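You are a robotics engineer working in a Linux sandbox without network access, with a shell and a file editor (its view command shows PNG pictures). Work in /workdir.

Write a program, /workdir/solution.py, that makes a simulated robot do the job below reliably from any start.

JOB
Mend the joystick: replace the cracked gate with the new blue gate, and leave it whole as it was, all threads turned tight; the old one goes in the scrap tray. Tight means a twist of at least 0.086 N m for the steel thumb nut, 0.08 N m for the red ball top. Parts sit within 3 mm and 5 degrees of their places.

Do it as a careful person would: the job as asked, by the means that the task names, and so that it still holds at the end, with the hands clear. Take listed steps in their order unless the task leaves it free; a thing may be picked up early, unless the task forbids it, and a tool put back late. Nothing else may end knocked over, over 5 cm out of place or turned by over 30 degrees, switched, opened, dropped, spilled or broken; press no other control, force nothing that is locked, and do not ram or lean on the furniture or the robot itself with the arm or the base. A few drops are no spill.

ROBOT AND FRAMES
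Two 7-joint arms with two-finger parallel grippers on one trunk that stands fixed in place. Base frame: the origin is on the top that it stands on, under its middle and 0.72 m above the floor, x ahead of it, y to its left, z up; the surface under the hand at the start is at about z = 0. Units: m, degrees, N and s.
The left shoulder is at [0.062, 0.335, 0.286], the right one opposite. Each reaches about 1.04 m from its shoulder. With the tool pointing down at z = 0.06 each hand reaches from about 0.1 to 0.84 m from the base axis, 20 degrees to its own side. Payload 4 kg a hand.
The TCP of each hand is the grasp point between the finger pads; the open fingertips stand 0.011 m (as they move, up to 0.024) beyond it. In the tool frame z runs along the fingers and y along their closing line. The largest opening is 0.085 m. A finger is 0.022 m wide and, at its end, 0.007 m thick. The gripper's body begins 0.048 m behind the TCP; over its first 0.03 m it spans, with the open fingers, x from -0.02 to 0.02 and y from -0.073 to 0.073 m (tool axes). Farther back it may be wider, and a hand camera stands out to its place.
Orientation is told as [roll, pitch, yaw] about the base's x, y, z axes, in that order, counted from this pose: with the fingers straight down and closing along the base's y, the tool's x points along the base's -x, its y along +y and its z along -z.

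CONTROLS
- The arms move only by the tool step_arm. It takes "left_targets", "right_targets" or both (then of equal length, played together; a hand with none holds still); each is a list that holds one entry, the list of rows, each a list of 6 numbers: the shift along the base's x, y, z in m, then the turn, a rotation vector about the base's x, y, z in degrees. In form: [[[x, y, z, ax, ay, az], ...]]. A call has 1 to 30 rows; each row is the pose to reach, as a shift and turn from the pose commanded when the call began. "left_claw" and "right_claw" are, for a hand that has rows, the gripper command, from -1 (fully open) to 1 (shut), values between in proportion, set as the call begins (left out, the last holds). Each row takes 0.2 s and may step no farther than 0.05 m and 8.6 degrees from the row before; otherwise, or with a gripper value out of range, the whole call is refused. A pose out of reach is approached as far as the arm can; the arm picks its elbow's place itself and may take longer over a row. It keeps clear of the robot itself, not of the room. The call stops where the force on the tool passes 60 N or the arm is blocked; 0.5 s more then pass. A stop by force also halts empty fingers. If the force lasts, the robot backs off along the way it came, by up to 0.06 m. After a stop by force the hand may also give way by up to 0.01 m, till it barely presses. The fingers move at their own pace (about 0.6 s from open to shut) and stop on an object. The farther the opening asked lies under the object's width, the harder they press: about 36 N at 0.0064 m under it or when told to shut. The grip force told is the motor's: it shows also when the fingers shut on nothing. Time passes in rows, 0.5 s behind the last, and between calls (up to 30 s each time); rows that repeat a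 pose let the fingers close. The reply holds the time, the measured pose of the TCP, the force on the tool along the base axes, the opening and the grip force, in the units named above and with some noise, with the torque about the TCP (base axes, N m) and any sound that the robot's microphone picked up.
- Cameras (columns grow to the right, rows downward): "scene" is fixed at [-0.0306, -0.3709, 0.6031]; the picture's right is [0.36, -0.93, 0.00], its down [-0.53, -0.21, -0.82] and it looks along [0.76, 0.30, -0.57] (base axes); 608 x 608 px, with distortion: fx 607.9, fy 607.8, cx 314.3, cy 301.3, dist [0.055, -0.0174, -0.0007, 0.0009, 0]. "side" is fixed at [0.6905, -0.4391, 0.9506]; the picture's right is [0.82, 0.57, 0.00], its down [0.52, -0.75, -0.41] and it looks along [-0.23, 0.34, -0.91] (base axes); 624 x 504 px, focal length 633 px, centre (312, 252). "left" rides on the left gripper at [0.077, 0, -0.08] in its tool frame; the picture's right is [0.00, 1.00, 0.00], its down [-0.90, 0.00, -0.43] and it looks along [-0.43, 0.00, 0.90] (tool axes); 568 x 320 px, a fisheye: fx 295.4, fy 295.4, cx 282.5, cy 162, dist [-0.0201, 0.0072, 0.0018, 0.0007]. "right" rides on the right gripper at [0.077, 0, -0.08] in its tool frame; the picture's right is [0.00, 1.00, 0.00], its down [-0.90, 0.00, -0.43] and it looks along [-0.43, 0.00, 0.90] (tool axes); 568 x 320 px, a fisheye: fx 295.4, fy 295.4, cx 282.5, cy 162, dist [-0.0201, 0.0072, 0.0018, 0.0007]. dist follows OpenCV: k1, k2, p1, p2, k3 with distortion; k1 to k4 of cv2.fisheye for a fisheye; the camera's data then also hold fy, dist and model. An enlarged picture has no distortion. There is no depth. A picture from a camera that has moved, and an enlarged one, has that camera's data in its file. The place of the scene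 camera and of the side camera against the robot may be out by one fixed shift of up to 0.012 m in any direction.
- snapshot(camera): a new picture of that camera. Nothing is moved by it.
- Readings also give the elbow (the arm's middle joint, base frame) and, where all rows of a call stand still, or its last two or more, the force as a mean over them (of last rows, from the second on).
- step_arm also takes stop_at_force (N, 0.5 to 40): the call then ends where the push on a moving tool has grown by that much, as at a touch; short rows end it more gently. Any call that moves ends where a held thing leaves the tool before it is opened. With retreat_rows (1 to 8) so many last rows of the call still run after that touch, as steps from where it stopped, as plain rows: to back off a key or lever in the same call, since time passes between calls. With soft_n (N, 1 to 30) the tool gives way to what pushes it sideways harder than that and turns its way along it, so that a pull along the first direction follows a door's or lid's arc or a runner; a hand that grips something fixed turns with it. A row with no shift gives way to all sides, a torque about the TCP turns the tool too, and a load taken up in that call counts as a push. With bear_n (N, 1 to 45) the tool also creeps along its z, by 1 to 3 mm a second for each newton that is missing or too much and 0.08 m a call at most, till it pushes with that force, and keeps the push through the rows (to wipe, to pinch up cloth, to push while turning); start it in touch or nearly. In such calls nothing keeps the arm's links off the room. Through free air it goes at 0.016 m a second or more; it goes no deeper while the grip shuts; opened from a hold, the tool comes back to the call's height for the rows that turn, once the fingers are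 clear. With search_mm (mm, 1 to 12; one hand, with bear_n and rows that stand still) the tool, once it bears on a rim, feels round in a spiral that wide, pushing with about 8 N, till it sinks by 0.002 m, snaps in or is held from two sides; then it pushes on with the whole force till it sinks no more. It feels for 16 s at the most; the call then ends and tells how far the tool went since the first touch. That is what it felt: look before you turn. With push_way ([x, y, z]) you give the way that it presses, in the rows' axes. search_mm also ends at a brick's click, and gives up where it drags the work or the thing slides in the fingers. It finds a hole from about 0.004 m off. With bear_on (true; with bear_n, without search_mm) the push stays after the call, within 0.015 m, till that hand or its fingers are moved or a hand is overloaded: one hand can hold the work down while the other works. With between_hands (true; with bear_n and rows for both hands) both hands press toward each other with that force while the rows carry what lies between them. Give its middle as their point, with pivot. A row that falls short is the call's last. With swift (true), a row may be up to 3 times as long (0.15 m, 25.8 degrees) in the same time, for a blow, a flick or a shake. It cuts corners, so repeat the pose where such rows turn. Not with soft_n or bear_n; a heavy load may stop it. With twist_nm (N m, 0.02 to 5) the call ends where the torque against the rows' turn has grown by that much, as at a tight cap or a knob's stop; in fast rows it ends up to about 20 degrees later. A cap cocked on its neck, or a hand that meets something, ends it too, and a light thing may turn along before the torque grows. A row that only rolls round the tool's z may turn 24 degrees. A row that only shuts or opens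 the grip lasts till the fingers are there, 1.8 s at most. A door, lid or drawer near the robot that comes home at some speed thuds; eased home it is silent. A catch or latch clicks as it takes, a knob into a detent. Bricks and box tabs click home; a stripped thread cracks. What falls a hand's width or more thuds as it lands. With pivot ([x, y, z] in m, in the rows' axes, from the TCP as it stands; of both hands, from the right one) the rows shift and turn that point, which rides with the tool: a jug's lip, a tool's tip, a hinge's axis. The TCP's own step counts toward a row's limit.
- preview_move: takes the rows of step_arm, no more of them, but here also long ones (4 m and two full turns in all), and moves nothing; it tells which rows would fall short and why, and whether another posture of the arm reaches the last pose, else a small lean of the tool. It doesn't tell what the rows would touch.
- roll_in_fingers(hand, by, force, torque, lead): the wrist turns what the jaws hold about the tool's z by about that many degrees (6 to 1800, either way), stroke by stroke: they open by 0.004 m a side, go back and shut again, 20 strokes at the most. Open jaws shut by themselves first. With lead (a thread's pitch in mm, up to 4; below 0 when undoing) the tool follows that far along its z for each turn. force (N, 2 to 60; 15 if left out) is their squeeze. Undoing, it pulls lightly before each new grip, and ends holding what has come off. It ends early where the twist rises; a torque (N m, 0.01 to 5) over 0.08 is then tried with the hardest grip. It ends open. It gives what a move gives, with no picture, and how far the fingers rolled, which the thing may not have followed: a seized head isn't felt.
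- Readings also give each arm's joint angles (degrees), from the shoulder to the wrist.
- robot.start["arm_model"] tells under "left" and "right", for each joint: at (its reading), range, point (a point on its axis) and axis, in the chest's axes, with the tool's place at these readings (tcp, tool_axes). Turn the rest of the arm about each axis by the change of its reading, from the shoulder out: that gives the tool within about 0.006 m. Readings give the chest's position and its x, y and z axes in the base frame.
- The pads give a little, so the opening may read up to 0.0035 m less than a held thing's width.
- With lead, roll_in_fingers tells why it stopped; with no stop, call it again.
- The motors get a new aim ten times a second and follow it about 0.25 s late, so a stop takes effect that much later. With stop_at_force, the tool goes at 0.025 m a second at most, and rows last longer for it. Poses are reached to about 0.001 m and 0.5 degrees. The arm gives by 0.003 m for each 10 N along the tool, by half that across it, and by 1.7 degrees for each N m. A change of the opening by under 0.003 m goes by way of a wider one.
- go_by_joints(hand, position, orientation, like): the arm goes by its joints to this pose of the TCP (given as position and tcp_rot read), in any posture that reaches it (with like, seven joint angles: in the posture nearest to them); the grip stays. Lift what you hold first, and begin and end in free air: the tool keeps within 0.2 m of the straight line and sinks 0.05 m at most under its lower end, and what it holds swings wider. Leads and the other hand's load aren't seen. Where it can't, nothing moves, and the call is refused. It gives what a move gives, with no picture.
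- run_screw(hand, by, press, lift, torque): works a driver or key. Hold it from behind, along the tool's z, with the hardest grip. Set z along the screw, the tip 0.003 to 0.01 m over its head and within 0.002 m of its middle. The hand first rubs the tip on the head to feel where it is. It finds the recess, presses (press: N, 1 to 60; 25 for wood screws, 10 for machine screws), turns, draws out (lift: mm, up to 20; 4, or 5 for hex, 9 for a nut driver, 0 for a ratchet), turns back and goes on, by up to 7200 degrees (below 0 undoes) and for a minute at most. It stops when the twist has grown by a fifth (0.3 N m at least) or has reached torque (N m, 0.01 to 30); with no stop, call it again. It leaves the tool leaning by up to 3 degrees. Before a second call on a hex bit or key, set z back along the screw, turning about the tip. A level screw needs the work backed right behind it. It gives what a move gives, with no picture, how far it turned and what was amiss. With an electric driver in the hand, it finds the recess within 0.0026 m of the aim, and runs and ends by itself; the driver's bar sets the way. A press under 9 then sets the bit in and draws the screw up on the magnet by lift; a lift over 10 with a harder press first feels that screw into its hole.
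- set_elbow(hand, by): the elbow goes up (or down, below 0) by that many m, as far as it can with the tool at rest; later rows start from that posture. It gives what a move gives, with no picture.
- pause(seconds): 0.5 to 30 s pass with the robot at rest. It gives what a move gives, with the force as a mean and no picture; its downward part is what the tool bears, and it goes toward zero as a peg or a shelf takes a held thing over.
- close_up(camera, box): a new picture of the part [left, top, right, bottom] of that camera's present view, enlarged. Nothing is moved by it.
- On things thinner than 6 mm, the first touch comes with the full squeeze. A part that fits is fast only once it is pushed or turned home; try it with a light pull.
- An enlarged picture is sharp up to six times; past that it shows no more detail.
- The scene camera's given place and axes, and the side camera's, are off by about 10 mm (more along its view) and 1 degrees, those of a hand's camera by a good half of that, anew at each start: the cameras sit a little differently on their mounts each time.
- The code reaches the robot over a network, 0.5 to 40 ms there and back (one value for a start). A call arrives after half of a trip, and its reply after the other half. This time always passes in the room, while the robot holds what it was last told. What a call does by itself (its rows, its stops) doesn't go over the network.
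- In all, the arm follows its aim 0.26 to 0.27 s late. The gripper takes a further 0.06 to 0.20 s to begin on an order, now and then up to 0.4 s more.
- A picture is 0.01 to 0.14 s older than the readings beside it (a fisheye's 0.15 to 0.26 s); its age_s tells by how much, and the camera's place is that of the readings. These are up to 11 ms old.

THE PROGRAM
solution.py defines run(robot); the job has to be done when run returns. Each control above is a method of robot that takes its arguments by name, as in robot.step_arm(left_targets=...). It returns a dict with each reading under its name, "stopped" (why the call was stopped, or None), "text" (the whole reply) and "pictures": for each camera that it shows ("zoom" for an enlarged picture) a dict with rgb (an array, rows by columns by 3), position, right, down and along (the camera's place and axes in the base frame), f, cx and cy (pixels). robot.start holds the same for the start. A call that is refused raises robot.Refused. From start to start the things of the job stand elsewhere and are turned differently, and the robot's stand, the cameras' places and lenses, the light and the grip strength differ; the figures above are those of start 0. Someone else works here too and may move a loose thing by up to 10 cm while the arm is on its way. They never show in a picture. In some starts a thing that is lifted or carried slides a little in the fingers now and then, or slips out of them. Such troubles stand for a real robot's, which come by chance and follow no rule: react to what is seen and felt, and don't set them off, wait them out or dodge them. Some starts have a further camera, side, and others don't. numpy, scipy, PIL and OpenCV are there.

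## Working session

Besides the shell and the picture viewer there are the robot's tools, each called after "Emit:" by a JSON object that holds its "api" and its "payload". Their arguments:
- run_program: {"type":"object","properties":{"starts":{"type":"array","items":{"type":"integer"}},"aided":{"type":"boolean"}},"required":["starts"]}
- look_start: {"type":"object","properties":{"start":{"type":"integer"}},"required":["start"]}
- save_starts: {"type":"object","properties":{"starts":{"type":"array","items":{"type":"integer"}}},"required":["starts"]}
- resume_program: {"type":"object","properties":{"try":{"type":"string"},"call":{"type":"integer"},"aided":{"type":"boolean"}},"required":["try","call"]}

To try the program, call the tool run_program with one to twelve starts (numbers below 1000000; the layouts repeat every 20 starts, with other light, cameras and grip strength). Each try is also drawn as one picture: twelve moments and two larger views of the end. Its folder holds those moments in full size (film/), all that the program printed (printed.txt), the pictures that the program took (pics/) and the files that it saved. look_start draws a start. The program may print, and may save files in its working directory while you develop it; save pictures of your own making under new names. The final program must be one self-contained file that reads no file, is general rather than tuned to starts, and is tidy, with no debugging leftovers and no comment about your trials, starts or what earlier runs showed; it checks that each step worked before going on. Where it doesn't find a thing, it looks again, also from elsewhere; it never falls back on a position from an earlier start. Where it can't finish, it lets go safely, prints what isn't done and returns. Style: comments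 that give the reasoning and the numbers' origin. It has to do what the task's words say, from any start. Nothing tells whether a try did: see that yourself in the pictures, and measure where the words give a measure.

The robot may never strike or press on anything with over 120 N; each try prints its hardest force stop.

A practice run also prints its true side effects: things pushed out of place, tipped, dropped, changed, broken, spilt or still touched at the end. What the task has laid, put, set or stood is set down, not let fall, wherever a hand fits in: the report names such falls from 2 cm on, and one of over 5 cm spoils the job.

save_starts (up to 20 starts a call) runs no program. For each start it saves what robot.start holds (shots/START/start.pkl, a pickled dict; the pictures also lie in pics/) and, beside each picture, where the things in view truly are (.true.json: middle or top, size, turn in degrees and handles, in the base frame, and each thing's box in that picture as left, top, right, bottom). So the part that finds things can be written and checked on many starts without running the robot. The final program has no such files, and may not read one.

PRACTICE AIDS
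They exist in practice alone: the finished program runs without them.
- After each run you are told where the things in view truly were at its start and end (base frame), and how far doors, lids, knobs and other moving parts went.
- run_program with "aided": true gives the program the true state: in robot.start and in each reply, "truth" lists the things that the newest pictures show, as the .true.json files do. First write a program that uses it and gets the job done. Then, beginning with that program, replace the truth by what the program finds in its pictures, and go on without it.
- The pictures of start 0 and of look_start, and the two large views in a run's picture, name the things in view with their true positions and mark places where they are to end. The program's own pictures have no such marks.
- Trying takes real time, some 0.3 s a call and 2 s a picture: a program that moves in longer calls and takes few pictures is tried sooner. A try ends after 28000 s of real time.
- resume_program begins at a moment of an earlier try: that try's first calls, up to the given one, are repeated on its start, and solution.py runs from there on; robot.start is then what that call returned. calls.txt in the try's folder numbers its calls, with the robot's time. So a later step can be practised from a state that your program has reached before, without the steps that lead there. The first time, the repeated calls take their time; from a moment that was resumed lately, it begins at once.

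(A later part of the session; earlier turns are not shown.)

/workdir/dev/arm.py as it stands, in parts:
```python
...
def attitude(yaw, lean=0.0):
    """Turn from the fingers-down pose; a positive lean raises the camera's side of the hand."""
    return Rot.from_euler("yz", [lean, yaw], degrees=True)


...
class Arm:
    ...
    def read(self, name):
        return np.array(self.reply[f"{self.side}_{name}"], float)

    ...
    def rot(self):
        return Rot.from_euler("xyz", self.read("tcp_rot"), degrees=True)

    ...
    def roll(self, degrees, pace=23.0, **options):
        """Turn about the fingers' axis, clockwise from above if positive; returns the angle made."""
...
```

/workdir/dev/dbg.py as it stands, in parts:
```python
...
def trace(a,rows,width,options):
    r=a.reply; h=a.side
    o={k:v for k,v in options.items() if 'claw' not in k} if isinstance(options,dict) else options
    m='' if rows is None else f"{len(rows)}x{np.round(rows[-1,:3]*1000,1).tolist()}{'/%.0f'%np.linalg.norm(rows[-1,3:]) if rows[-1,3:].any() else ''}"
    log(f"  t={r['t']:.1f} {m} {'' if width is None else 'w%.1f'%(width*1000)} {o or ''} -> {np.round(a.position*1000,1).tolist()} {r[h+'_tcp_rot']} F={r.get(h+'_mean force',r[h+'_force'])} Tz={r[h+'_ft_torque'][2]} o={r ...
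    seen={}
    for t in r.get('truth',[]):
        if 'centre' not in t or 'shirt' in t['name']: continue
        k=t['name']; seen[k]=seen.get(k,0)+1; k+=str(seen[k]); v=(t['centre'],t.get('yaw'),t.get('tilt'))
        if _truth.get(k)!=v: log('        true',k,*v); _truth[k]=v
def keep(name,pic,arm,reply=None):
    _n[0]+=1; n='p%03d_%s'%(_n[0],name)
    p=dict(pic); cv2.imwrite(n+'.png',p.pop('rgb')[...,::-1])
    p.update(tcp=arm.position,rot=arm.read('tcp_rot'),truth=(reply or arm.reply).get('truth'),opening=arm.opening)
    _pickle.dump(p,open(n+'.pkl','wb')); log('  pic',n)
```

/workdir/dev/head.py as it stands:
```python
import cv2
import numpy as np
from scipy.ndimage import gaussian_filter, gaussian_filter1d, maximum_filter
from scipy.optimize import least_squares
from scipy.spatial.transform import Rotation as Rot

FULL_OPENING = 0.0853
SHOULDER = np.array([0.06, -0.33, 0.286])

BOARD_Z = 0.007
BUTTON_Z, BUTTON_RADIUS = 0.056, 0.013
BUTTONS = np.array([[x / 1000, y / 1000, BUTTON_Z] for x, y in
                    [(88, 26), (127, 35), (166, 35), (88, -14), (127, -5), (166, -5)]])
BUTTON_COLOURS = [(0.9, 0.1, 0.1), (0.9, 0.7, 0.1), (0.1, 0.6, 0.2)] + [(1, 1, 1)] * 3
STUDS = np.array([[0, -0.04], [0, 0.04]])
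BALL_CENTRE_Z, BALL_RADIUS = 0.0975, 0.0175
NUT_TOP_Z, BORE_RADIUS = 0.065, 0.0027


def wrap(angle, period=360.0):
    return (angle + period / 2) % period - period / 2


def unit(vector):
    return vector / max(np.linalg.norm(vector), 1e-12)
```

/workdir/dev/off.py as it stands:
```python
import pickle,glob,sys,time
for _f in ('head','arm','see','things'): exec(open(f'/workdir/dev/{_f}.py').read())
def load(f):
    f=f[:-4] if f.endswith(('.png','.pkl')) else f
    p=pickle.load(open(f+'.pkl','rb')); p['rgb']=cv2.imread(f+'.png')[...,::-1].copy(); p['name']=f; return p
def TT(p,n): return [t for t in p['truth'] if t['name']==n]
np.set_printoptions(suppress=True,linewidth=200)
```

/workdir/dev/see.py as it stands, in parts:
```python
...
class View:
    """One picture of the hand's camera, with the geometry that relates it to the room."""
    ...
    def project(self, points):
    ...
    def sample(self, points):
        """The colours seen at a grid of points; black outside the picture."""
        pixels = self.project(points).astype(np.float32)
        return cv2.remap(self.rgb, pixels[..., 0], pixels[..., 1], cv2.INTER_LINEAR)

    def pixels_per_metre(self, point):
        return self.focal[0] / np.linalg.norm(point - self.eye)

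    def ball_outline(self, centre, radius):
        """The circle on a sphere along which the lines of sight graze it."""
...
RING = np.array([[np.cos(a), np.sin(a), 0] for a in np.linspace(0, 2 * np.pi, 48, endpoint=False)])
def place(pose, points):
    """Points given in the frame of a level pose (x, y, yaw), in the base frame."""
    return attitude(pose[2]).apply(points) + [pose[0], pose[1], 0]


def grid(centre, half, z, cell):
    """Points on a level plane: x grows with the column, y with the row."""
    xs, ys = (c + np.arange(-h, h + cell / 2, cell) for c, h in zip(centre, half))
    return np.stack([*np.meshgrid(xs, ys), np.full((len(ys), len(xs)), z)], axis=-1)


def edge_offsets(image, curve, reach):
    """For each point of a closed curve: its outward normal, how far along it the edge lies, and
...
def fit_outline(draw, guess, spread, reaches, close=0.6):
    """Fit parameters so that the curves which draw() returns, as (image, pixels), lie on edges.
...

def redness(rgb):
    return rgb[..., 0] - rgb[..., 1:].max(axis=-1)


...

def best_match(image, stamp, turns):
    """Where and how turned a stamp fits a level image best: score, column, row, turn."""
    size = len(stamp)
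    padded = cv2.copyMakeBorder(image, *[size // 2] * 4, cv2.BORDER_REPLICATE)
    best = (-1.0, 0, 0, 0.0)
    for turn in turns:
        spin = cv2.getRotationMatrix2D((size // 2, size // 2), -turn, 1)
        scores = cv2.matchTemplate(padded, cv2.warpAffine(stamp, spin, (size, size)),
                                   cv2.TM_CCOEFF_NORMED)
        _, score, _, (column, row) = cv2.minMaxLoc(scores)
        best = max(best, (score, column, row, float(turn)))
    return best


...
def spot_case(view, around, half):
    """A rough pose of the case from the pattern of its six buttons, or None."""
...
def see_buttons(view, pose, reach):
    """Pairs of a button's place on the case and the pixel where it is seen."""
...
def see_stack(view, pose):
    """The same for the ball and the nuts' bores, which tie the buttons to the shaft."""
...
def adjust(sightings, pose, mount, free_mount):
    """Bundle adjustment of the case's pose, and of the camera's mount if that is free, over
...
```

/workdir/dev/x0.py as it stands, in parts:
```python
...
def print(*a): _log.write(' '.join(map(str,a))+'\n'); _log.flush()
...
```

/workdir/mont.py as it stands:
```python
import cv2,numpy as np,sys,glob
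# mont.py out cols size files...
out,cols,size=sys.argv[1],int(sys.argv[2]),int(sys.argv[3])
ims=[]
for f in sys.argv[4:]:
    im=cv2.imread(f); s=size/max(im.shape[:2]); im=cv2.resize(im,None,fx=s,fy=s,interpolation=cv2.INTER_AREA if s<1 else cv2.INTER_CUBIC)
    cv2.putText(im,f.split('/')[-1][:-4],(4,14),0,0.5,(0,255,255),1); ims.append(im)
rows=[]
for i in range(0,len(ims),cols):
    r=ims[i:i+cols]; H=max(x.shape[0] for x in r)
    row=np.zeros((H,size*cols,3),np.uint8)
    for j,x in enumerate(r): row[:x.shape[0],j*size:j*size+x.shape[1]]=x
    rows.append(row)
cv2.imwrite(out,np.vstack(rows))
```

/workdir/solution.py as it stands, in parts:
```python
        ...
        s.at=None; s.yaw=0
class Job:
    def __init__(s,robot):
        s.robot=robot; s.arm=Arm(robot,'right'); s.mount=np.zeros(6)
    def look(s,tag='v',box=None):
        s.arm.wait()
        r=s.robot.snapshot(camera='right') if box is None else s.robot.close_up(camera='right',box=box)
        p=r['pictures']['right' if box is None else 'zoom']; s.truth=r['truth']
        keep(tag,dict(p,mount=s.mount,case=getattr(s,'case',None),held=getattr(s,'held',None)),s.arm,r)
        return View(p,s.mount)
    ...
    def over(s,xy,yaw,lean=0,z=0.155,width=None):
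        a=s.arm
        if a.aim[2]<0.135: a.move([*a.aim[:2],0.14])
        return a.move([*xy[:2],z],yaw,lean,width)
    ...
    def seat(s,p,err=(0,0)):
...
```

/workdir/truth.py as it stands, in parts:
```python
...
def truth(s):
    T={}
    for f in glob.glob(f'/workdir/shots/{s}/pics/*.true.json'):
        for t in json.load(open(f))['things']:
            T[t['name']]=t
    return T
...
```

```bash
cd /workdir && python3 - <<'EOF'
s=open('dev/see.py').read()
old=s[s.index('def redness('):s.index('def best_match(')]
new='''# Tints are in per cent of the brightness, so that shade doesn't move an edge. The 30 keeps the
# grain in black places from counting as colour.

def redness(rgb):
    return 100 * (rgb[..., 0] - rgb[..., 1:].max(axis=-1)) / (rgb.max(axis=-1) + 30)


def blueness(rgb):
    return 100 * (rgb[..., 2] - rgb[..., 0]) / (rgb.max(axis=-1) + 30)


def yellowness(rgb):
    return 100 * (rgb[..., :2].min(axis=-1) - rgb[..., 2]) / (rgb.max(axis=-1) + 30)


'''
open('dev/see.py','w').write(s.replace(old,new))
EOF
cat > dev/things.py <<'EOF'
# --------------------------------------------------------------------------- loose things

def circle(radius):
    return RING[:, :2] * radius


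def oblong(width, length, corner=0.002):
    """Points along a rectangle's sides, short of its rounded corners; anticlockwise as a circle's."""
    corners = np.array([[-1, -1], [1, -1], [1, 1], [-1, 1]]) * [width / 2, length / 2]
    return np.concatenate([np.linspace(a + unit(b - a) * corner, b - unit(b - a) * corner, 24)
                           for a, b in zip(corners, np.roll(corners, -1, axis=0))])


def outward(outline):
    tangents = np.roll(outline, -1, axis=0) - np.roll(outline, 1, axis=0)
    return tangents[:, ::-1] * [1, -1] / np.linalg.norm(tangents, axis=1, keepdims=True)


class Thing:
    """Something that the camera can find. Its origin is the middle of its underside.

    Each edge is (outline, low, high, side): a wall between two heights, facing out (1) or into
    a hole (-1). A thing with a tint is seen by that colour, and must show it."""

    def __init__(self, name, size, edges, tint=None):
        self.name, self.size, self.edges, self.tint = name, np.array(size), edges, tint
        self.round = size[0] == size[1]
        self.at, self.yaw = None, 0.0

    @property
    def pose(self):
        return np.array([*self.at[:2], self.yaw])

    def distance(self, points):
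        """How far points are from it, seen from above; below 0 within it."""
        local = ((points[..., :2] - self.at[:2]) @ [1, 1j]) * np.exp(-1j * np.radians(self.yaw))
        if self.round:
            return np.abs(local) - self.size[0] / 2
        return np.maximum(np.abs(local.real) - self.size[0] / 2, np.abs(local.imag) - self.size[1] / 2)

    def curves(self, view, at, rot):
        """Where its edges show: of a wall that faces the camera the foot, else the top."""
        if self.name == "ball top":
            centre = at + rot.apply([0, 0, self.edges[0][2]])
            return [view.project(view.ball_outline(centre, BALL_RADIUS))]
        eye, curves = rot.inv().apply(view.eye - at)[:2], []
        for outline, low, high, side in self.edges:
            facing = side * np.sum((eye - outline) * outward(outline), axis=1) > 0
            points = np.column_stack([outline, np.where(facing, low, high)])
            curves.append(view.project(at + rot.apply(points)))
        return curves

    def fit(self, view, posed, guesses, spread, reach):
        """Fit its edges, from the guess that lies best on the picture's; posed(x) gives its place
        and turn for the parameters x. Returns these and the share of the edges that agree."""
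        images = [view.rgb if self.tint is None else side * self.tint(view.rgb)
                  for *_, side in self.edges]
        scale = view.pixels_per_metre(posed(guesses[0])[0])

        def draw(x):
            return list(zip(images, self.curves(view, *posed(x))))

        def support(x):
            steep = np.concatenate([edge_offsets(*curve, 1)[2] for curve in draw(x)]).clip(0)
            return np.mean(steep / (steep + 4))

        return fit_outline(draw, max(guesses, key=support), spread,
                           [max(reach * scale * share, 1.5) for share in (1, 0.7, 0.4, 0.2)],
                           close=max(0.7, 0.0004 * scale, 0.008 * self.size[1] * scale * (self.size[1] > 0.12)))

    def has_its_colour(self, view, at, yaw):
        if self.tint is None:
            return True
        inside = np.column_stack([oblong(*self.size[:2] * 0.7), np.zeros(96)])
        points = at + attitude(yaw).apply(inside) + [0, 0, self.size[2] / 2]
        return np.median(self.tint(view.sample(points[None]))) > 35

    def candidates(self, view, around, half, floor, count):
        """Level poses where the directions of the picture's edges best match its outlines."""
        cell = float(np.clip(self.size[1] / 60, 0.001, 0.004))
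        points = grid(around, half, self.edges[0][2], cell)
        points[..., 2] += floor(points)
        image = view.sample(points)
        image = image if self.tint is None else self.tint(image)[..., None]
        gy, gx = np.gradient(gaussian_filter(image, (0.8, 0.8, 0)), axis=(0, 1))
        # Doubled angles ignore which side is brighter; weak edges count less, strong ones alike.
        field = ((gx + 1j * gy) ** 2).sum(axis=2) / ((gx ** 2 + gy ** 2).sum(axis=2) + 4.0 ** 2)
        outlines = [edge[0] for edge in self.edges if edge[2] == self.edges[0][2]]
        marks = np.concatenate(outlines) @ [1, 1j] / cell
        normals = np.concatenate([outward(outline) for outline in outlines]) @ [1, 1j]
        radius = int(np.abs(marks).max()) + 2
        turns, scores = [0] if self.round else np.arange(-90, 90, 2.0), []
        for turn in turns:
            spin = np.exp(1j * np.radians(turn))
            stamp = np.zeros((2 * radius + 1,) * 2, complex)
            spots = np.round(marks * spin) + radius * (1 + 1j)
            np.add.at(stamp, (spots.imag.astype(int), spots.real.astype(int)), (normals * spin) ** 2)
            scores.append(sum(cv2.filter2D(part(field).astype(np.float32), -1, part(stamp),
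                                           borderType=cv2.BORDER_CONSTANT)
                              for part in (np.real, np.imag)) / len(marks))
        best, turn_at = np.max(scores, axis=0), np.argmax(scores, axis=0)
        peaks = np.argwhere((best == maximum_filter(best, 9)) & (best > 0.15))
        peaks = sorted(map(tuple, peaks), key=lambda peak: -best[peak])[:count]
        return [np.array([*points[peak][:2], turns[turn_at[peak]]]) for peak in peaks]

    def search(self, view, around, half, floor):
        """Where it may lie in this picture, the likeliest first: (share, place, yaw) each.

        floor(points) tells how high things rest there. The height is fitted too, as far as the
        size in the picture tells it."""
        def posed(x):
            return x[:3], attitude(x[3])

        found, reach = [], float(np.clip(self.size[1] / 25, 0.0015, 0.006))
        for pose in self.candidates(view, around, half, floor, 6):
            x, share = self.fit(view, posed, [np.array([*pose[:2], floor(pose), pose[2]])],
                                [reach, reach, 0.0005 if self.round else 0.003, 3], reach)
            if self.has_its_colour(view, x[:3], x[3]):
                found.append((share, x[:3], x[3]))
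        return sorted(found, key=lambda sighting: -sighting[0])


class Part(Thing):
    """A part of the stack. Its seat is in the case's frame, its entry is the height of the tip
    that it goes over, and it is gripped where it is so wide, with the fingertips that far over
    its underside."""

    def __init__(self, name, size, edges, tint, seat, entry, width, hold, pitch=0.0):
        super().__init__(name, size, edges, tint)
        self.seat, self.entry, self.width, self.hold, self.pitch = np.array(seat), entry, width, hold, pitch
        self.on_stack = True


def plate(name, size, hole, tint, seat_z, hold):
    edges = [(oblong(*size[:2]), 0, size[2], 1), (circle(hole), 0, size[2], -1)]
    return Part(name, size, edges, tint, (0, 0, seat_z), STUD_TOP_Z, size[0], hold)


def thumb_nut(name, stud):
    edges = [(circle(0.00925), 0.012, 0.012, 1), (circle(BORE_RADIUS), 0.012, 0.012, -1)]
    return Part(name, (0.02, 0.02, 0.012), edges, None, (*stud, 0.053), STUD_TOP_Z, 0.02, 0.0026, 0.0008)


def dust_sleeve():
    edges = [(circle(0.0075), 0.028, 0.028, 1), (circle(0.005), 0.028, 0.028, -1),
             (circle(0.016), 0, 0.002, 1)]
    return Part("dust sleeve", (0.032, 0.032, 0.028), edges, None, (0, 0, 0.053), SHAFT_TOP_Z, 0.0155, 0.0065)


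def ball_top():
    edges = [(circle(BALL_RADIUS), 0.0145, 0.0145, 1)]
    return Part("ball top", (0.035, 0.035, 0.032), edges, redness, (0, 0, 0.083), SHAFT_TOP_Z, 0.035, 0.0047, 0.001)
EOF
sed -i 's/^NUT_TOP_Z, BORE_RADIUS = .*/NUT_TOP_Z, BORE_RADIUS = 0.065, 0.00285\nSTUD_TOP_Z, SHAFT_TOP_Z = 0.064, 0.092/' dev/head.py
cat > dev/t5.py <<'EOF'
exec(open('dev/off.py').read())
TH={'board':('joystick repair board',Thing('board',(0.6,0.3,0.007),[(oblong(0.6,0.3,0.01),0,0.007,1)]),0),
'tray':('scrap tray',Thing('tray',(0.1,0.14,0.025),[(oblong(0.1,0.14,0.01),0,0.025,1)],redness),0.007),
'new':('blue gate',plate('new',(0.054,0.1,0.01),0.0105,blueness,0.037,0.0018),0.015),
'old':('cracked gate',plate('old',(0.054,0.1,0.01),0.0105,yellowness,0.037,0.0018),0.011),
'cover':('clear gate cover',plate('cover',(0.058,0.106,0.006),0.0097,None,0.047,0.001),0.007),
'ball':('red ball top',ball_top(),0.007),'nut':('steel thumb nut',thumb_nut('nut',STUDS[0]),0.007),'sleeve':('white dust sleeve',dust_sleeve(),0.007)}
def mount_of(st):
    return load(sorted(glob.glob(f'{st}/p*_c.pkl'))[0])['mount']
def main():
  for name in sys.argv[1].split(','):
    tn,t,z=TH[name]; rows=[]
    for f in sys.argv[2:]:
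        p=load(f); v=View(p,mount_of(f.rsplit('/',1)[0])); T=TT(p,tn)
        if not T: continue
        c=min(T,key=lambda q:np.linalg.norm(q['centre'][:2]-p['tcp'][:2]))
        res=t.search(v,c['centre'][:2],(0.4,0.28) if name=='board' else (0.2,0.2) if v.fisheye is not None else (0.09,0.09),lambda q:z)
        out=''
        for sh,at,yaw in res[:3]:
            c=min(T,key=lambda q:np.linalg.norm(q['centre'][:2]-at[:2])); d=(at[:2]-c['centre'][:2])*1000
            out+=(f" [{d[0]:.1f} {d[1]:.1f} z{(at[2]-z)*1000:.1f} {0 if t.round else wrap(yaw-c['yaw'],180):.1f} s{sh:.2f}]" if np.linalg.norm(d)<6 else f' x{sh:.2f}')
        print(name,f[14:-4],out)
if __name__=='__main__': main()
EOF
R=runs/012_start; python3 dev/t5.py cover $R*/p*_lz_cover.png $R*/p*_l_cover.png; python3 dev/t5.py nut $R*/p*_lz_nut0.png $R*/p*_o2.png;  python3 dev/t5.py sleeve,ball $R*/p*_lz_sleeve.png $R*/p*_lz_nut0.png $R*/p*_o2.png; python3 dev/t5.py tray $R*/p*_d_old.png $R*/p*_o.png $R*/p025_c.png; python3 dev/t5.py old $R*/p*_d_old.png; python3 dev/t5.py new runs/013*/p*_b3.png runs/013*/p*_b.png runs/013*/p*_o.png; python3 dev/t5.py board runs/013*/p*_o.png
```

```text
cover 40/p040_lz_cover  [0.1 -1.5 z-2.3 -0.1 s0.81] x0.34 x0.31
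cover 45/p040_lz_cover  x0.38 x0.31 x0.28
cover 48/p040_lz_cover  [0.0 -1.2 z-1.4 0.2 s0.95] x0.43 x0.37
cover 49/p040_lz_cover  [-0.2 -1.7 z-1.8 -0.0 s0.92] x0.52 x0.46
cover 40/p039_l_cover  [-0.3 -1.3 z-2.6 -0.0 s0.72] x0.39 x0.33
cover 45/p039_l_cover  [-0.7 2.2 z4.6 -0.0 s0.38] x0.38 x0.19
cover 48/p039_l_cover  [-0.1 -0.7 z-0.3 0.2 s0.69] x0.38 x0.34
cover 49/p039_l_cover  x0.37 x0.26 x0.24
nut 40/p048_lz_nut0  [0.6 -0.2 z-0.1 0.0 s1.00] [0.1 -0.6 z-0.2 0.0 s1.00] x0.50
nut 45/p048_lz_nut0  [0.1 -0.9 z-0.2 0.0 s1.00] [-0.0 -0.7 z-0.0 0.0 s1.00] x0.52
nut 48/p048_lz_nut0  [0.2 0.2 z0.1 0.0 s1.00] [0.6 0.3 z-0.1 0.0 s1.00] x0.50
nut 49/p048_lz_nut0  [-0.2 -0.1 z-0.0 0.0 s1.00] [0.0 0.1 z0.3 0.0 s1.00] x0.62
nut 40/p029_o2  x0.76 x0.56 x0.48
nut 45/p029_o2  [-0.8 -0.3 z-0.0 0.0 s0.94] x0.58 x0.56
nut 48/p029_o2  [0.9 0.2 z0.1 0.0 s0.98] [0.6 -0.1 z0.0 0.0 s0.79] x0.64
nut 49/p029_o2  [-0.3 -0.1 z0.0 0.0 s0.90] x0.74 x0.69
sleeve 45/p064_lz_sleeve  [0.3 -0.3 z-0.2 0.0 s0.80] x0.35 x0.33
sleeve 40/p048_lz_nut0  [0.0 -0.4 z-0.3 0.0 s0.81] x0.34 x0.30
sleeve 45/p048_lz_nut0  [0.4 -0.8 z0.0 0.0 s0.81] x0.42 x0.34
sleeve 48/p048_lz_nut0  [0.1 -0.3 z-0.2 0.0 s0.80] x0.42 x0.31
sleeve 49/p048_lz_nut0  [0.4 -0.2 z-0.3 0.0 s0.78] x0.40 x0.28
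sleeve 40/p029_o2  [-0.3 -1.3 z-0.6 0.0 s0.52] x0.33 x0.28
sleeve 45/p029_o2  [0.1 -1.6 z-0.2 0.0 s0.61] x0.37 x0.22
sleeve 48/p029_o2  [0.4 -0.3 z-0.7 0.0 s0.51] x0.28 x0.28
sleeve 49/p029_o2  [0.4 -1.0 z-0.6 0.0 s0.51] x0.28 x0.23
ball 45/p064_lz_sleeve  [-1.3 -2.3 z-1.8 0.0 s0.75]
ball 40/p048_lz_nut0 
ball 45/p048_lz_nut0 
ball 48/p048_lz_nut0 
ball 49/p048_lz_nut0 
ball 40/p029_o2  [0.0 -0.7 z-0.6 0.0 s1.00] x0.35 x0.00
ball 45/p029_o2  [-0.9 -0.8 z-0.7 0.0 s0.67] x0.25 x0.00
ball 48/p029_o2  [-0.1 -0.8 z-0.7 0.0 s0.67] x0.21 x0.19
ball 49/p029_o2  [0.0 -0.5 z-0.8 0.0 s0.48] x0.27 x0.19
tray 40/p028_d_old  [0.5 -0.7 z-1.5 -0.3 s0.94] x0.52 x0.52
tray 45/p028_d_old  [0.2 -0.4 z-1.6 0.3 s0.98] x0.46
tray 48/p028_d_old  [0.4 0.1 z-1.2 0.3 s0.95] x0.51 x0.43
tray 49/p028_d_old  x0.48
tray 40/p001_o  [-2.9 0.3 z-5.8 -0.0 s0.89] x0.61 x0.53
tray 45/p001_o  [-3.2 -0.1 z-6.1 0.3 s0.73] x0.60 x0.55
tray 48/p001_o  [-2.8 -0.5 z-5.6 -0.3 s0.67] x0.64 x0.56
tray 49/p001_o  [-3.1 0.6 z-4.9 1.0 s0.83] x0.69 x0.69
tray 40/p025_c  [-3.3 -1.2 z-3.0 -0.2 s0.78] x0.65
tray 45/p025_c  [-3.5 -1.6 z-2.0 0.2 s0.75] x0.74 x0.43
tray 48/p025_c  [-2.4 -0.2 z-2.3 0.2 s0.75] x0.69 x0.52
tray 49/p025_c  [-3.6 -0.4 z-2.1 0.3 s0.75] x0.43 x0.43
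old 40/p028_d_old  [-0.4 0.2 z1.8 0.3 s0.79] x0.29 x0.28
old 45/p028_d_old  [-0.3 -0.2 z1.5 -0.2 s0.78] x0.30 x0.28
old 48/p028_d_old  [-0.0 0.9 z2.1 0.3 s0.73] x0.30 x0.29
old 49/p028_d_old  [0.0 0.5 z2.3 -0.0 s0.75] x0.31 x0.30
new 62/p009_b3  [0.3 0.2 z-1.4 -0.2 s0.74] x0.27 x0.26
new 66/p009_b3  [0.7 0.5 z-1.2 -0.3 s0.83] x0.27 x0.26
new 72/p009_b3  [1.0 0.6 z-1.4 -0.6 s0.83] x0.29 x0.28
new 77/p009_b3  [0.3 1.1 z-1.6 0.5 s0.69] x0.26 x0.26
new 62/p008_b  [0.3 0.6 z-0.6 -0.1 s0.80] x0.26
new 66/p008_b  [-0.1 0.2 z-0.7 0.4 s0.80] x0.24
new 72/p008_b  [0.1 0.1 z-0.4 -0.0 s0.81] x0.25
new 77/p008_b  [0.5 0.2 z-0.5 -0.2 s0.67] x0.26
new 62/p001_o  [1.7 0.4 z-1.5 -0.2 s0.75] x0.24
new 66/p001_o  [0.7 0.1 z0.2 0.6 s0.77]
new 72/p001_o  [0.4 -0.4 z0.0 -0.1 s0.75]
new 77/p001_o  [1.4 0.4 z-1.0 -0.4 s0.70]
board 62/p001_o  [-0.3 0.1 z0.1 -0.0 s0.85] x0.57 x0.54
board 66/p001_o  [0.7 0.1 z0.2 0.5 s0.80] x0.64 x0.55
board 72/p001_o  [-0.4 -0.2 z-0.2 -0.1 s0.88] x0.53 x0.52
board 77/p001_o  [-0.3 0.7 z-0.2 -0.3 s0.77] x0.52 x0.50
```

```bash
cd /workdir && sed -i 's/\[reach, reach, 0.0005 if self.round else 0.003, 3\]/[reach, reach, 0.0001, 3]/' dev/things.py && cat > dev/t8.py <<'EOF'
exec(open('dev/t5.py').read().rsplit("if __name__",1)[0])
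def overlay(v,curves,k=1):
    im=v.picture['rgb'][...,::-1].copy()
    im=cv2.resize(im,None,fx=k,fy=k,interpolation=cv2.INTER_CUBIC)
    for c in curves:
        for p in c: cv2.circle(im,tuple(np.round(((p+0.5)*k-0.5)*16).astype(int)),16,(0,255,0),-1,cv2.LINE_AA,4)
    a=np.concatenate(curves)*k; lo=np.maximum(a.min(0)-40,0).astype(int); hi=(a.max(0)+40).astype(int)
    return im[lo[1]:hi[1],lo[0]:hi[0]]
if __name__=='__main__':
  for i,a in enumerate(sys.argv[1:]):
    name,f=a.split(':'); tn,t,z=TH[name]; p=load(f); v=View(p,mount_of(f.rsplit('/',1)[0])); c=min(TT(p,tn),key=lambda q:np.linalg.norm(q['centre'][:2]-p['tcp'][:2]))
    cv2.imwrite(f'pics/ov_{i}.png',overlay(v,t.curves(v,np.r_[c['centre'][:2],z],attitude(c['yaw'])),1 if v.fisheye is None else 3))
EOF
rm -f pics/ov_*; R=runs/012_start; python3 dev/t8.py cover:${R}45/p040_lz_cover.png cover:${R}49/p040_lz_cover.png tray:${R}49/p028_d_old.png tray:${R}45/p025_c.png; python3 mont.py pics/m1.png 4 480 pics/ov_?.png;  python3 dev/t5.py cover $R*/p*_lz_cover.png $R*/p*_l_cover.png
```

```text
cover 40/p040_lz_cover  [0.2 0.1 z-0.3 0.0 s0.83] x0.28 x0.27
cover 45/p040_lz_cover  [-0.2 -2.1 z-0.5 0.1 s0.62] x0.35 x0.35
cover 48/p040_lz_cover  [0.2 -0.3 z-0.2 0.3 s0.78] x0.33 x0.33
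cover 49/p040_lz_cover  [-0.0 -0.6 z-0.2 0.1 s0.78] x0.43 x0.35
cover 40/p039_l_cover  [-0.2 0.6 z-0.1 -0.1 s0.74] x0.19 x0.19
cover 45/p039_l_cover  [-0.5 -1.9 z-0.0 0.0 s0.67] x0.38 x0.19
cover 48/p039_l_cover  [-0.1 -0.6 z-0.1 0.2 s0.69] x0.36 x0.30
cover 49/p039_l_cover  [-0.4 -0.2 z-0.1 0.1 s0.76] x0.38 x0.27
```

View /workdir/pics/m1.png

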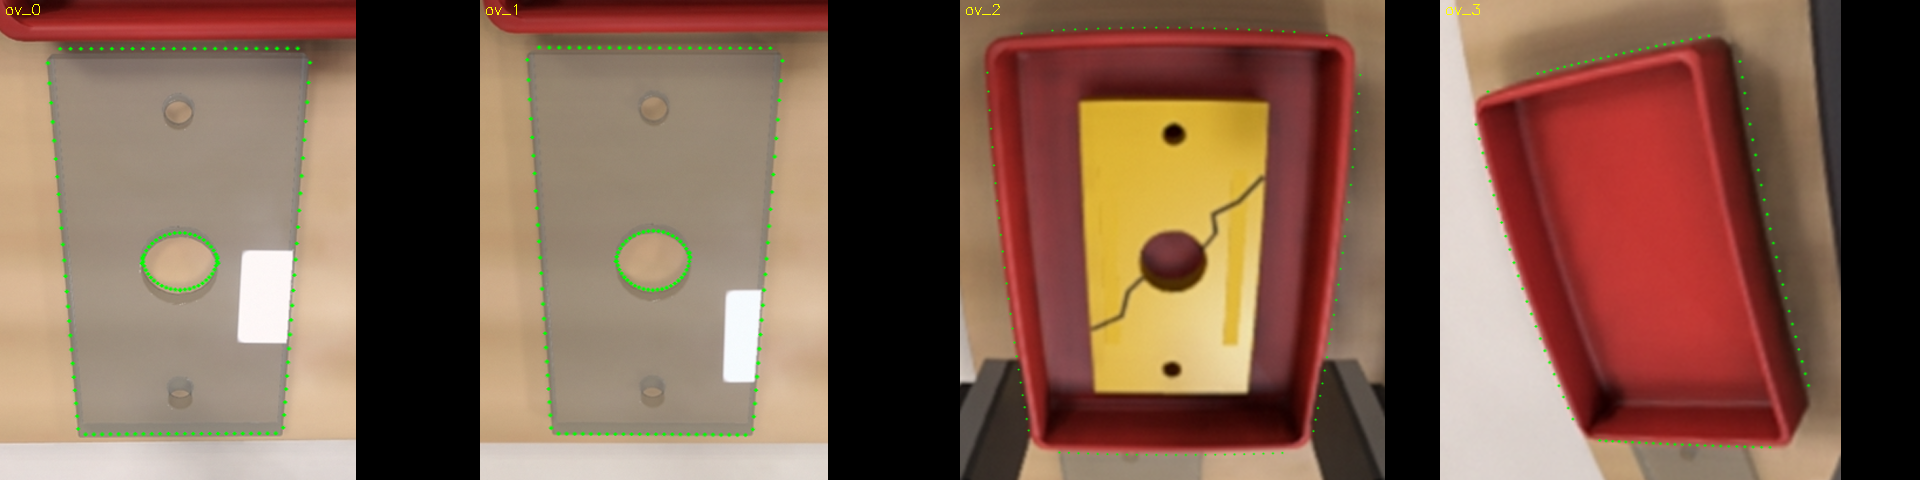

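```bash
cd /workdir && python3 - <<'EOF'
s=open('dev/things.py').read()
s=s.replace('''def plate(name, size, hole, tint, seat_z, hold):
    edges = [(oblong(*size[:2]), 0, size[2], 1), (circle(hole), 0, size[2], -1)]
''','''def plate(name, size, hole, tint, seat_z, hold):
    edges = [(oblong(*np.array(size[:2]) - 0.0004), 0, size[2], 1), (circle(hole), 0, size[2], -1)]
    if tint is None:
        edges += [(circle(0.0033)[::2] + stud, 0, size[2], -1) for stud in STUDS]
''')
open('dev/things.py','w').write(s)
s=open('dev/t5.py').read()
s=s.replace("(oblong(0.1,0.14,0.01),0,0.025,1)","(oblong(0.098,0.137,0.01),0.012,0.025,1)").replace("0.0018),0.011)","0.0018),0.0135)")
open('dev/t5.py','w').write(s)
EOF
cat > dev/t6.py <<'EOF'
exec(open('dev/t8.py').read().rsplit("if __name__",1)[0])
for f in sys.argv[1:]:
    p=load(f); v=View(p,p['mount']); name,off,tilt=p['held']; t=TH[name.rstrip('01')][1]
    R=Rot.from_euler('xyz',p['rot'],degrees=True)
    posed=lambda x:(p['tcp']+R.apply(x[:3]),R*attitude(0,-x[3])*attitude(90+x[4]))
    x0=np.r_[off,tilt,0]
    if '_hg_' in f: x,sh=t.fit(v,posed,[x0+[d,0,0,0,0] for d in np.arange(-0.004,0.0041,0.0005)],[0.001,0.0005,0.00002,0.1,0.2],0.001); base=x; lab='grip'
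    else: x,sh=t.fit(v,posed,[base+[*attitude(0,-tilt).apply([0,0,d]),0,0] for d in np.arange(-0.008,0.0041,0.0005)],[0.0001,0.0002,0.001,0.3,0.1],0.001); x0=base; lab='    '
    print(f[14:-4],lab,np.round((x-x0)*[1e3,1e3,1e3,1,1],2),round(sh,2))
EOF
R=runs/012_start; python3 dev/t5.py cover $R*/p*_lz_cover.png;python3 dev/t5.py tray $R*/p*_d_old.png  $R*/p025_c.png;  python3 dev/t6.py $(ls runs/012_start*/p*_h[gpze]_cover.png) $(ls runs/012_start*/p*_h[gp]_old.png) $(ls runs/012_start*/p*_h[gze]_nut0.png) $(ls runs/012_start45/p*_h[gpze]_sleeve.png)  $(ls runs/012_start45/p*_h[gze]_ball.png) $(ls runs/013_start*/p*_h[gl]_new.png)
```

```text
cover 40/p040_lz_cover  [0.1 0.2 z0.0 -0.0 s0.83] x0.29 x0.28
cover 45/p040_lz_cover  [-0.2 -1.1 z0.2 0.1 s0.81] x0.40 x0.39
cover 48/p040_lz_cover  [0.1 -0.3 z0.0 0.3 s0.81] x0.29 x0.27
cover 49/p040_lz_cover  [-0.1 -0.7 z-0.1 0.1 s0.81] x0.34 x0.30
tray 40/p028_d_old  [0.3 1.6 z0.7 -0.4 s0.90] x0.52 x0.50
tray 45/p028_d_old  [0.2 2.1 z0.7 0.2 s0.98] x0.43
tray 48/p028_d_old  [0.7 1.5 z0.7 0.8 s0.99] x0.52 x0.50
tray 49/p028_d_old  [-0.5 1.3 z0.7 0.5 s0.99] x0.49
tray 40/p025_c  x0.60 x0.46 x0.44
tray 45/p025_c  [4.4 0.6 z0.6 0.2 s0.57] x0.43 x0.41
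tray 48/p025_c  [4.6 1.5 z0.5 0.2 s0.64] x0.47 x0.44
tray 49/p025_c  [3.8 0.6 z0.6 0.3 s0.72] x0.53 x0.46
40/p022_hg_cover grip [ 0.09 -0.06  0.03  0.27  0.13] 0.92
40/p023_hp_cover      [-0.22  0.08  0.25 -0.05  0.02] 0.93
40/p041_hg_cover grip [-0.21 -0.05 -0.01 -0.34 -0.14] 1.0
40/p043_hz_cover      [0.09 0.22 0.18 0.05 0.04] 0.89
40/p044_he_cover      [ 0.01 -0.08  0.05  0.07  0.09] 0.81
45/p022_hg_cover grip [ 0.61 -0.32  0.05  0.43 -0.08] 0.89
45/p023_hp_cover      [-0.08  0.22  0.33 -0.23  0.01] 0.92
45/p041_hg_cover grip [ 0.77 -0.   -0.01  0.06  0.1 ] 1.0
45/p043_hz_cover      [-0.1  -0.05 -0.24  0.12  0.  ] 0.93
45/p044_he_cover      [-0.46 -0.11  0.55 -0.56 -0.08] 0.94
48/p022_hg_cover grip [ 0.06  0.16 -0.02  0.39  0.4 ] 0.9
48/p023_hp_cover      [ 0.24 -0.06  0.11 -0.1   0.02] 0.97
48/p041_hg_cover grip [0.31 0.12 0.05 0.11 0.04] 0.99
48/p043_hz_cover      [-0.14  0.03  0.4  -0.19  0.06] 0.93
48/p044_he_cover      [-0.11  0.23  0.03 -0.28 -0.01] 0.91
49/p022_hg_cover grip [ 0.08 -0.08 -0.    0.23  0.09] 0.93
49/p023_hp_cover      [ 0.23  0.06 -2.2  -0.22  0.03] 0.96
49/p041_hg_cover grip [ 0.57 -0.16  0.02  0.24  0.03] 0.98
49/p043_hz_cover      [0.26 0.41 0.16 0.09 0.09] 0.84
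49/p044_he_cover      [ 0.16  0.02  0.24 -0.04  0.02] 0.9
40/p026_hg_old grip [ 0.11 -0.14  0.07  0.64 -0.17] 0.81
40/p027_hp_old      [-0.13  0.24  0.13 -0.2  -0.05] 0.94
45/p026_hg_old grip [ 0.53 -0.04  0.05  0.44  0.09] 0.83
45/p027_hp_old      [-0.18 -0.09  0.1  -0.52 -0.03] 0.93
48/p026_hg_old grip [0.73 0.38 0.07 0.71 0.35] 0.85
48/p027_hp_old      [-0.42 -0.27  0.24 -0.42  0.02] 0.96
49/p026_hg_old grip [-0.13 -0.21  0.06  0.61  0.  ] 0.81
49/p027_hp_old      [ 0.19  0.32 -2.49 -0.42 -0.01] 0.95
40/p049_hg_nut0 grip [ 0.35 -0.11 -0.   -0.02 -0.  ] 1.0
40/p051_hz_nut0      [ 0.03  0.29  0.41 -0.17  0.  ] 1.0
40/p052_he_nut0      [-0.03  0.02  2.    0.35 -0.  ] 1.0
45/p049_hg_nut0 grip [-0.14  0.17  0.    0.02  0.  ] 1.0
45/p051_hz_nut0      [-0.   -0.09  0.06  0.09 -0.  ] 0.97
45/p052_he_nut0      [-0.03 -0.27 -0.05  0.19 -0.  ] 0.99
48/p049_hg_nut0 grip [-0.88  0.37 -0.   -0.07  0.  ] 1.0
48/p051_hz_nut0      [ 0.09 -0.26  0.33 -0.59  0.  ] 0.94
48/p052_he_nut0      [ 0.05 -0.23  0.28 -0.39  0.  ] 0.95
49/p049_hg_nut0 grip [ 0.27 -0.12 -0.    0.   -0.  ] 0.99
49/p051_hz_nut0      [0.02 0.32 0.02 0.17 0.  ] 0.97
49/p052_he_nut0      [ 0.02  0.11  0.58  0.16 -0.  ] 1.0
45/p012_hg_sleeve grip [ 0.32 -0.29  0.   -0.04 -0.  ] 0.68
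45/p013_hp_sleeve      [ 0.27  0.41 -0.01 -0.16  0.  ] 0.79
45/p065_hg_sleeve grip [-0.04 -0.15  0.   -0.   -0.  ] 0.77
45/p067_hz_sleeve      [-0.15  0.09  0.12 -0.17 -0.  ] 0.85
45/p068_he_sleeve      [-0.04  0.09  0.06 -0.24 -0.  ] 0.8
45/p073_hg_ball grip [ 0.85 -0.2  -0.03  0.    0.  ] 0.9
45/p075_hz_ball      [-0.11 -0.06 -0.34  0.25  0.  ] 0.75
45/p076_he_ball      [ 0.18  0.08 -0.79 -0.42  0.  ] 0.85
62/p011_hg_new grip [ 0.45  0.06  0.01 -0.03 -0.53] 0.6
62/p012_hl_new      [-0.41 -0.06  0.48  0.18 -0.06] 0.69
66/p011_hg_new grip [-0.29  0.42  0.01  0.01 -0.56] 0.55
66/p012_hl_new      [-0.   -0.35  0.11  0.11 -0.07] 0.74
72/p011_hg_new grip [-0.19  0.06  0.02 -0.06 -0.5 ] 0.63
72/p012_hl_new      [ 0.24 -0.17  0.5   0.03 -0.05] 0.76
77/p011_hg_new grip [ 0.04  0.04  0.03 -0.06  0.36] 0.56
77/p012_hl_new      [-0.08 -0.15 -0.19  0.62  0.05] 0.74
```

```bash
cd /workdir && cat > dev/head.py <<'EOF'
"""Mend the joystick: take the stack apart, scrap the cracked gate, and rebuild it on the blue one.

The right arm does all of it, since the left one doesn't reach the shaft. Everything is found
with that hand's camera, whose mounting error is first measured on the joystick's own buttons.
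Lengths are in metres and angles in degrees.
"""

import itertools

import cv2
import numpy as np
from scipy.ndimage import gaussian_filter, gaussian_filter1d, maximum_filter
from scipy.optimize import least_squares
from scipy.spatial.transform import Rotation as Rot

# The robot, from its data sheet and its arm model.
FULL_OPENING = 0.0853
SHOULDER = np.array([0.06, -0.33, 0.286])
WRIST_BEHIND_TCP, WRIST_REACH = 0.3095, 0.726  # at that reach the elbow is still a little bent
CAMERA_AT, CAMERA_ALONG = np.array([0.077, 0, -0.08]), np.array([-0.43, 0, 0.903])

# The kit's dimensions. Heights count from the table top. The case's frame has its origin on the
# shaft, x towards the buttons and y along the studs; the board's has x along its length.
BOARD_Z, RAIL_Z, TRAY_FLOOR_Z, WELL_Z, CASE_Z = 0.007, 0.015, 0.0135, 0.037, 0.05
STUD_TOP_Z, SHAFT_TOP_Z = 0.064, 0.092
BUTTON_Z, BUTTON_RADIUS = 0.056, 0.013
BUTTONS = np.array([[x / 1000, y / 1000, BUTTON_Z] for x, y in
                    [(88, 26), (127, 35), (166, 35), (88, -14), (127, -5), (166, -5)]])
BUTTON_COLOURS = [(0.9, 0.1, 0.1), (0.9, 0.7, 0.1), (0.1, 0.6, 0.2)] + [(1, 1, 1)] * 3
STUDS = np.array([[0, -0.04], [0, 0.04]])
BALL_CENTRE_Z, BALL_RADIUS = 0.0975, 0.0175
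NUT_TOP_Z, BORE_RADIUS = 0.065, 0.00285
THREAD_TURNS = 6  # from first bite to seat, for the nuts and the ball alike

# At this height of the TCP, fingertips and load pass 15 mm or more over the stack.
TRAVEL_Z = 0.155

# Parts of the hand camera's picture that are enlarged: its middle, the free place to the left of
# a held plate, and the space between the fingers.
MIDDLE, BESIDE_LOAD, FINGERS = [164, 40, 404, 280], [23, 40, 263, 280], [164, 80, 404, 320]


class Unfinished(Exception):
    """A step did not work."""


def wrap(angle, period=360.0):
    return (angle + period / 2) % period - period / 2


def unit(vector):
    return vector / max(np.linalg.norm(vector), 1e-12)


def up(height):
    return np.array([0.0, 0.0, height])


EOF
cat > dev/arm.py <<'EOF'
# --------------------------------------------------------------------------- the arm

def attitude(yaw, lean=0.0):
    """Turn from the fingers-down pose; a positive lean raises the camera's side of the hand."""
    return Rot.from_euler("yz", [lean, yaw], degrees=True)


def tool_axes(rot):
    return rot.as_matrix() @ np.diag([-1.0, 1.0, -1.0])


def tip_length(width):
    """How far the fingertips stand beyond the TCP: 11 mm when open, 24 mm when shut.

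    In between they swing on links of 57.5 mm that start 37 mm out of line."""
    return 0.011 + np.sqrt(0.0575 ** 2 - (0.037 - (FULL_OPENING - width) / 2) ** 2) - 0.044


def tcp_for_tips(point, yaw, lean, width):
    """The TCP's place that puts the fingertips at a point; of leaning ones, their low corner."""
    return point - tool_axes(attitude(yaw, lean)) @ [-0.011 if lean else 0, 0, tip_length(width)]


def tcp_for_view(point, yaw, lean):
    """The TCP's place at travel height from which a point is in the middle of the picture."""
    axes = tool_axes(attitude(yaw, lean))
    eye, along = axes @ CAMERA_AT, axes @ CAMERA_ALONG
    return point - eye - along * (point[2] - TRAVEL_Z - eye[2]) / along[2]


def within_reach(tcp, yaw, lean):
    wrist = tcp - WRIST_BEHIND_TCP * tool_axes(attitude(yaw, lean))[:, 2]
    return np.linalg.norm(wrist - SHOULDER, axis=-1) < WRIST_REACH


def outward_yaw(point):
    """The yaw that turns the camera away from the shoulder. Joint 7 is then in mid range."""
    return np.degrees(np.arctan2(point[1] - SHOULDER[1], point[0] - SHOULDER[0])) - 180


def wrist_yaw(yaw, point):
    """The same direction, told within the one turn that joint 7 has at that point."""
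    return outward_yaw(point) + wrap(yaw - outward_yaw(point))


class Arm:
    """Absolute moves for one arm. Rows count from the commanded pose, so that is tracked here.

    The yaw is kept unwrapped, because joint 7 has ends and the short way round may be barred."""

    def __init__(self, robot, side):
        self.robot, self.side = robot, side
        self.reply = robot.start
        self.yaw, self.lean = self.read("tcp_rot")[2], 0.0
        self.load = None  # the width of what the fingers hold
        self.adopt_measured()

    def read(self, name):
        return np.array(self.reply[f"{self.side}_{name}"], float)

    @property
    def position(self):
        return self.read("position")

    @property
    def rot(self):
        return Rot.from_euler("xyz", self.read("tcp_rot"), degrees=True)

    @property
    def opening(self):
        return float(self.read("opening"))

    def adopt_measured(self):
        self.aim, self.aim_rot, self.landings = self.position, self.rot, 1
        self.yaw += wrap(self.read("tcp_rot")[2] - self.yaw)

    def note_landing(self):
        """In free air a move ends about 0.6 mm from its aim, anew each time. So the mean of the
        landings since the last contact tells where the commanded pose really is."""
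        self.landings = min(self.landings + 1, 12)
        self.aim = self.aim + (self.position - self.aim) / self.landings

    def check_load(self):
        # The pads give by up to 3.5 mm; fingers that are further shut have lost their load.
        if self.load and self.opening < self.load - 0.004:
            self.load = None
            raise Unfinished("it slipped out of the fingers")

    def play(self, rows, width=None, **options):
        """One step_arm call; True if it ran to its last row."""
        rows = np.array(rows, float)
        if width is not None:
            options[f"{self.side}_claw"] = float(np.clip(1 - 2 * width / FULL_OPENING, -1, 1))
            self.load = None
        self.reply = self.robot.step_arm(**{f"{self.side}_targets": [rows.tolist()]}, **options)
        trace(self, rows, width, options)  #DEV
        whole = not self.reply["stopped"] and "out of reach" not in self.reply["text"]
        shift, turn = rows[-1, :3], rows[-1, 3:]
        if whole:
            self.aim = self.aim + shift
            self.aim_rot = Rot.from_rotvec(turn, degrees=True) * self.aim_rot
        elif "on the row's line" in self.reply["text"] and not turn.any():
            self.aim = self.aim + unit(shift) * (unit(shift) @ (self.position - self.aim))
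            self.landings = 0
        else:
            self.adopt_measured()
        if "bear_n" in options:
            self.aim[2], self.landings = self.position[2], 0
        self.check_load()
        return whole

    def move(self, to, yaw=None, lean=None, width=None, step=0.04, rest=0, **options):
        """Straight to a pose; without yaw and lean the hand keeps its attitude. With stop_at_force
        it returns False at a touch; any other move that ends early is a failure."""
        to, turning = np.array(to, float), yaw is not None
        begin = np.array([self.yaw, self.lean])
        end = np.array([yaw, lean]) if turning else begin
        origin, offset = self.aim, attitude(*begin).inv() * self.aim_rot
        # 7.5 degrees a row leave room under the limit of 8.6 for righting a small tilt.
        count = int(np.ceil(max(1, np.linalg.norm(to - origin) / step, np.abs(end - begin).sum() / 7.5,
                                np.degrees(offset.magnitude()) * turning)))
        for shares in np.array_split(np.arange(1, count + 1) / count, np.ceil(count / 26)):
            rows = []
            for s in shares:
                rot = attitude(*(begin + s * (end - begin))) * offset ** (1 - s)
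                turn = (rot * self.aim_rot.inv()).as_rotvec(degrees=True) if turning else np.zeros(3)
                rows.append([*(origin + s * (to - origin) - self.aim), *turn])
            self.yaw, self.lean = begin + shares[-1] * (end - begin)
            if not self.play(rows + rows[-1:] * rest, width, **options):
                self.lean = self.read("tcp_rot")[1] if turning else self.lean
                if "stop_at_force" in options:
                    return False
                raise Unfinished(f"the arm stopped short ({self.reply['stopped'] or 'out of reach'})")
        return True

    def feel_to(self, to, force=4, step=0.005):
        """Slowly to a place; False where something is touched on the way. The forces stay under
        the 5 N or so at which the case begins to slide."""
        return self.move(to, step=step, stop_at_force=force)

    def roll(self, degrees, pace=23.0, **options):
        """Turn about the fingers' axis, clockwise from above if positive; returns the angle made."""
        begin, count = self.yaw, max(1, int(np.ceil(abs(degrees) / pace)))
        for steps in np.array_split(np.full(count, degrees / count), np.ceil(count / 30)):
            axis, yaw, wrist = tool_axes(self.aim_rot)[:, 2], self.yaw, self.read("joint angles")[6]
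            self.yaw -= steps.sum()
            whole = False
            try:
                whole = self.play([[0, 0, 0, *(axis * angle)] for angle in steps.cumsum()], **options)
            finally:
                if not whole:
                    # Joint 7 tells roughly how far the hand got, the tool's yaw then exactly.
                    rough = yaw + self.read("joint angles")[6] - wrist
                    self.yaw = rough + wrap(self.read("tcp_rot")[2] - rough)
            if not whole:
                break
        return begin - self.yaw

    def fingers(self, width):
        self.play([np.zeros(6)], width)

    def wait(self):
        self.reply = self.robot.pause(seconds=0.5)
        self.check_load()

    def by_joints(self, position, yaw, lean):
        """To a pose in the elbow-up posture, with joint 7 where the unwrapped yaw puts it."""
        outward = outward_yaw(position)
        self.reply = self.robot.go_by_joints(
            hand=self.side, position=position.tolist(),
            orientation=attitude(yaw, lean).as_euler("xyz", degrees=True).tolist(),
            like=[outward + 180, 35.0, 0.0, 65.0, 0.0, 80.0, yaw - outward])
        trace(self, None, None, "joints")  #DEV
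        self.yaw, self.lean = yaw, lean
        self.adopt_measured()


EOF
sed -i 's/j7={a.wrist_angle}/j7={a.read("joint angles")[6]}/; s/log(f"  t=\(.*\)",_extra(r))/log(f"""  t=\1""",_extra(r))/' dev/dbg.py
python3 - <<'EOF'
s=open('dev/things.py').read()
a=s.index('class Thing:'); b=s.index('    @property')
s=s[:a]+'''class Thing:
    """Something that lies about. Its origin is the middle of its underside.

    Each edge is (outline, low, high, side): a wall between two heights, facing out (1) or into
    a hole (-1). A thing with a tint is seen by that colour, and must show it. It counts as found
    where the share `needs` of its edges is seen; the rest may be hidden, or lost in shadow."""

    def __init__(self, name, size, edges=(), tint=None, needs=0.55):
        self.name, self.size, self.edges = name, np.array(size), edges
        self.tint, self.needs = tint, needs
        self.round = size[0] == size[1]
        self.at, self.yaw = None, 0.0

    def lay(self, at, yaw):
        self.at, self.yaw = np.array(at, float), yaw
        return self

'''+s[b:]
s=s.replace('''        return fit_outline(draw, max(guesses, key=support), spread,
                           [max(reach * scale * share, 1.5) for share in (1, 0.7, 0.4, 0.2)],
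                           close=max(0.7, 0.0004 * scale, 0.008 * self.size[1] * scale * (self.size[1] > 0.12)))
''','''        # The machined parts match their outlines to 0.4 mm; the tray and the board have soft edges.
        close = max(0.7, scale * (0.0004 if isinstance(self, Part) else 0.0015))
        return fit_outline(draw, max(guesses, key=support), spread,
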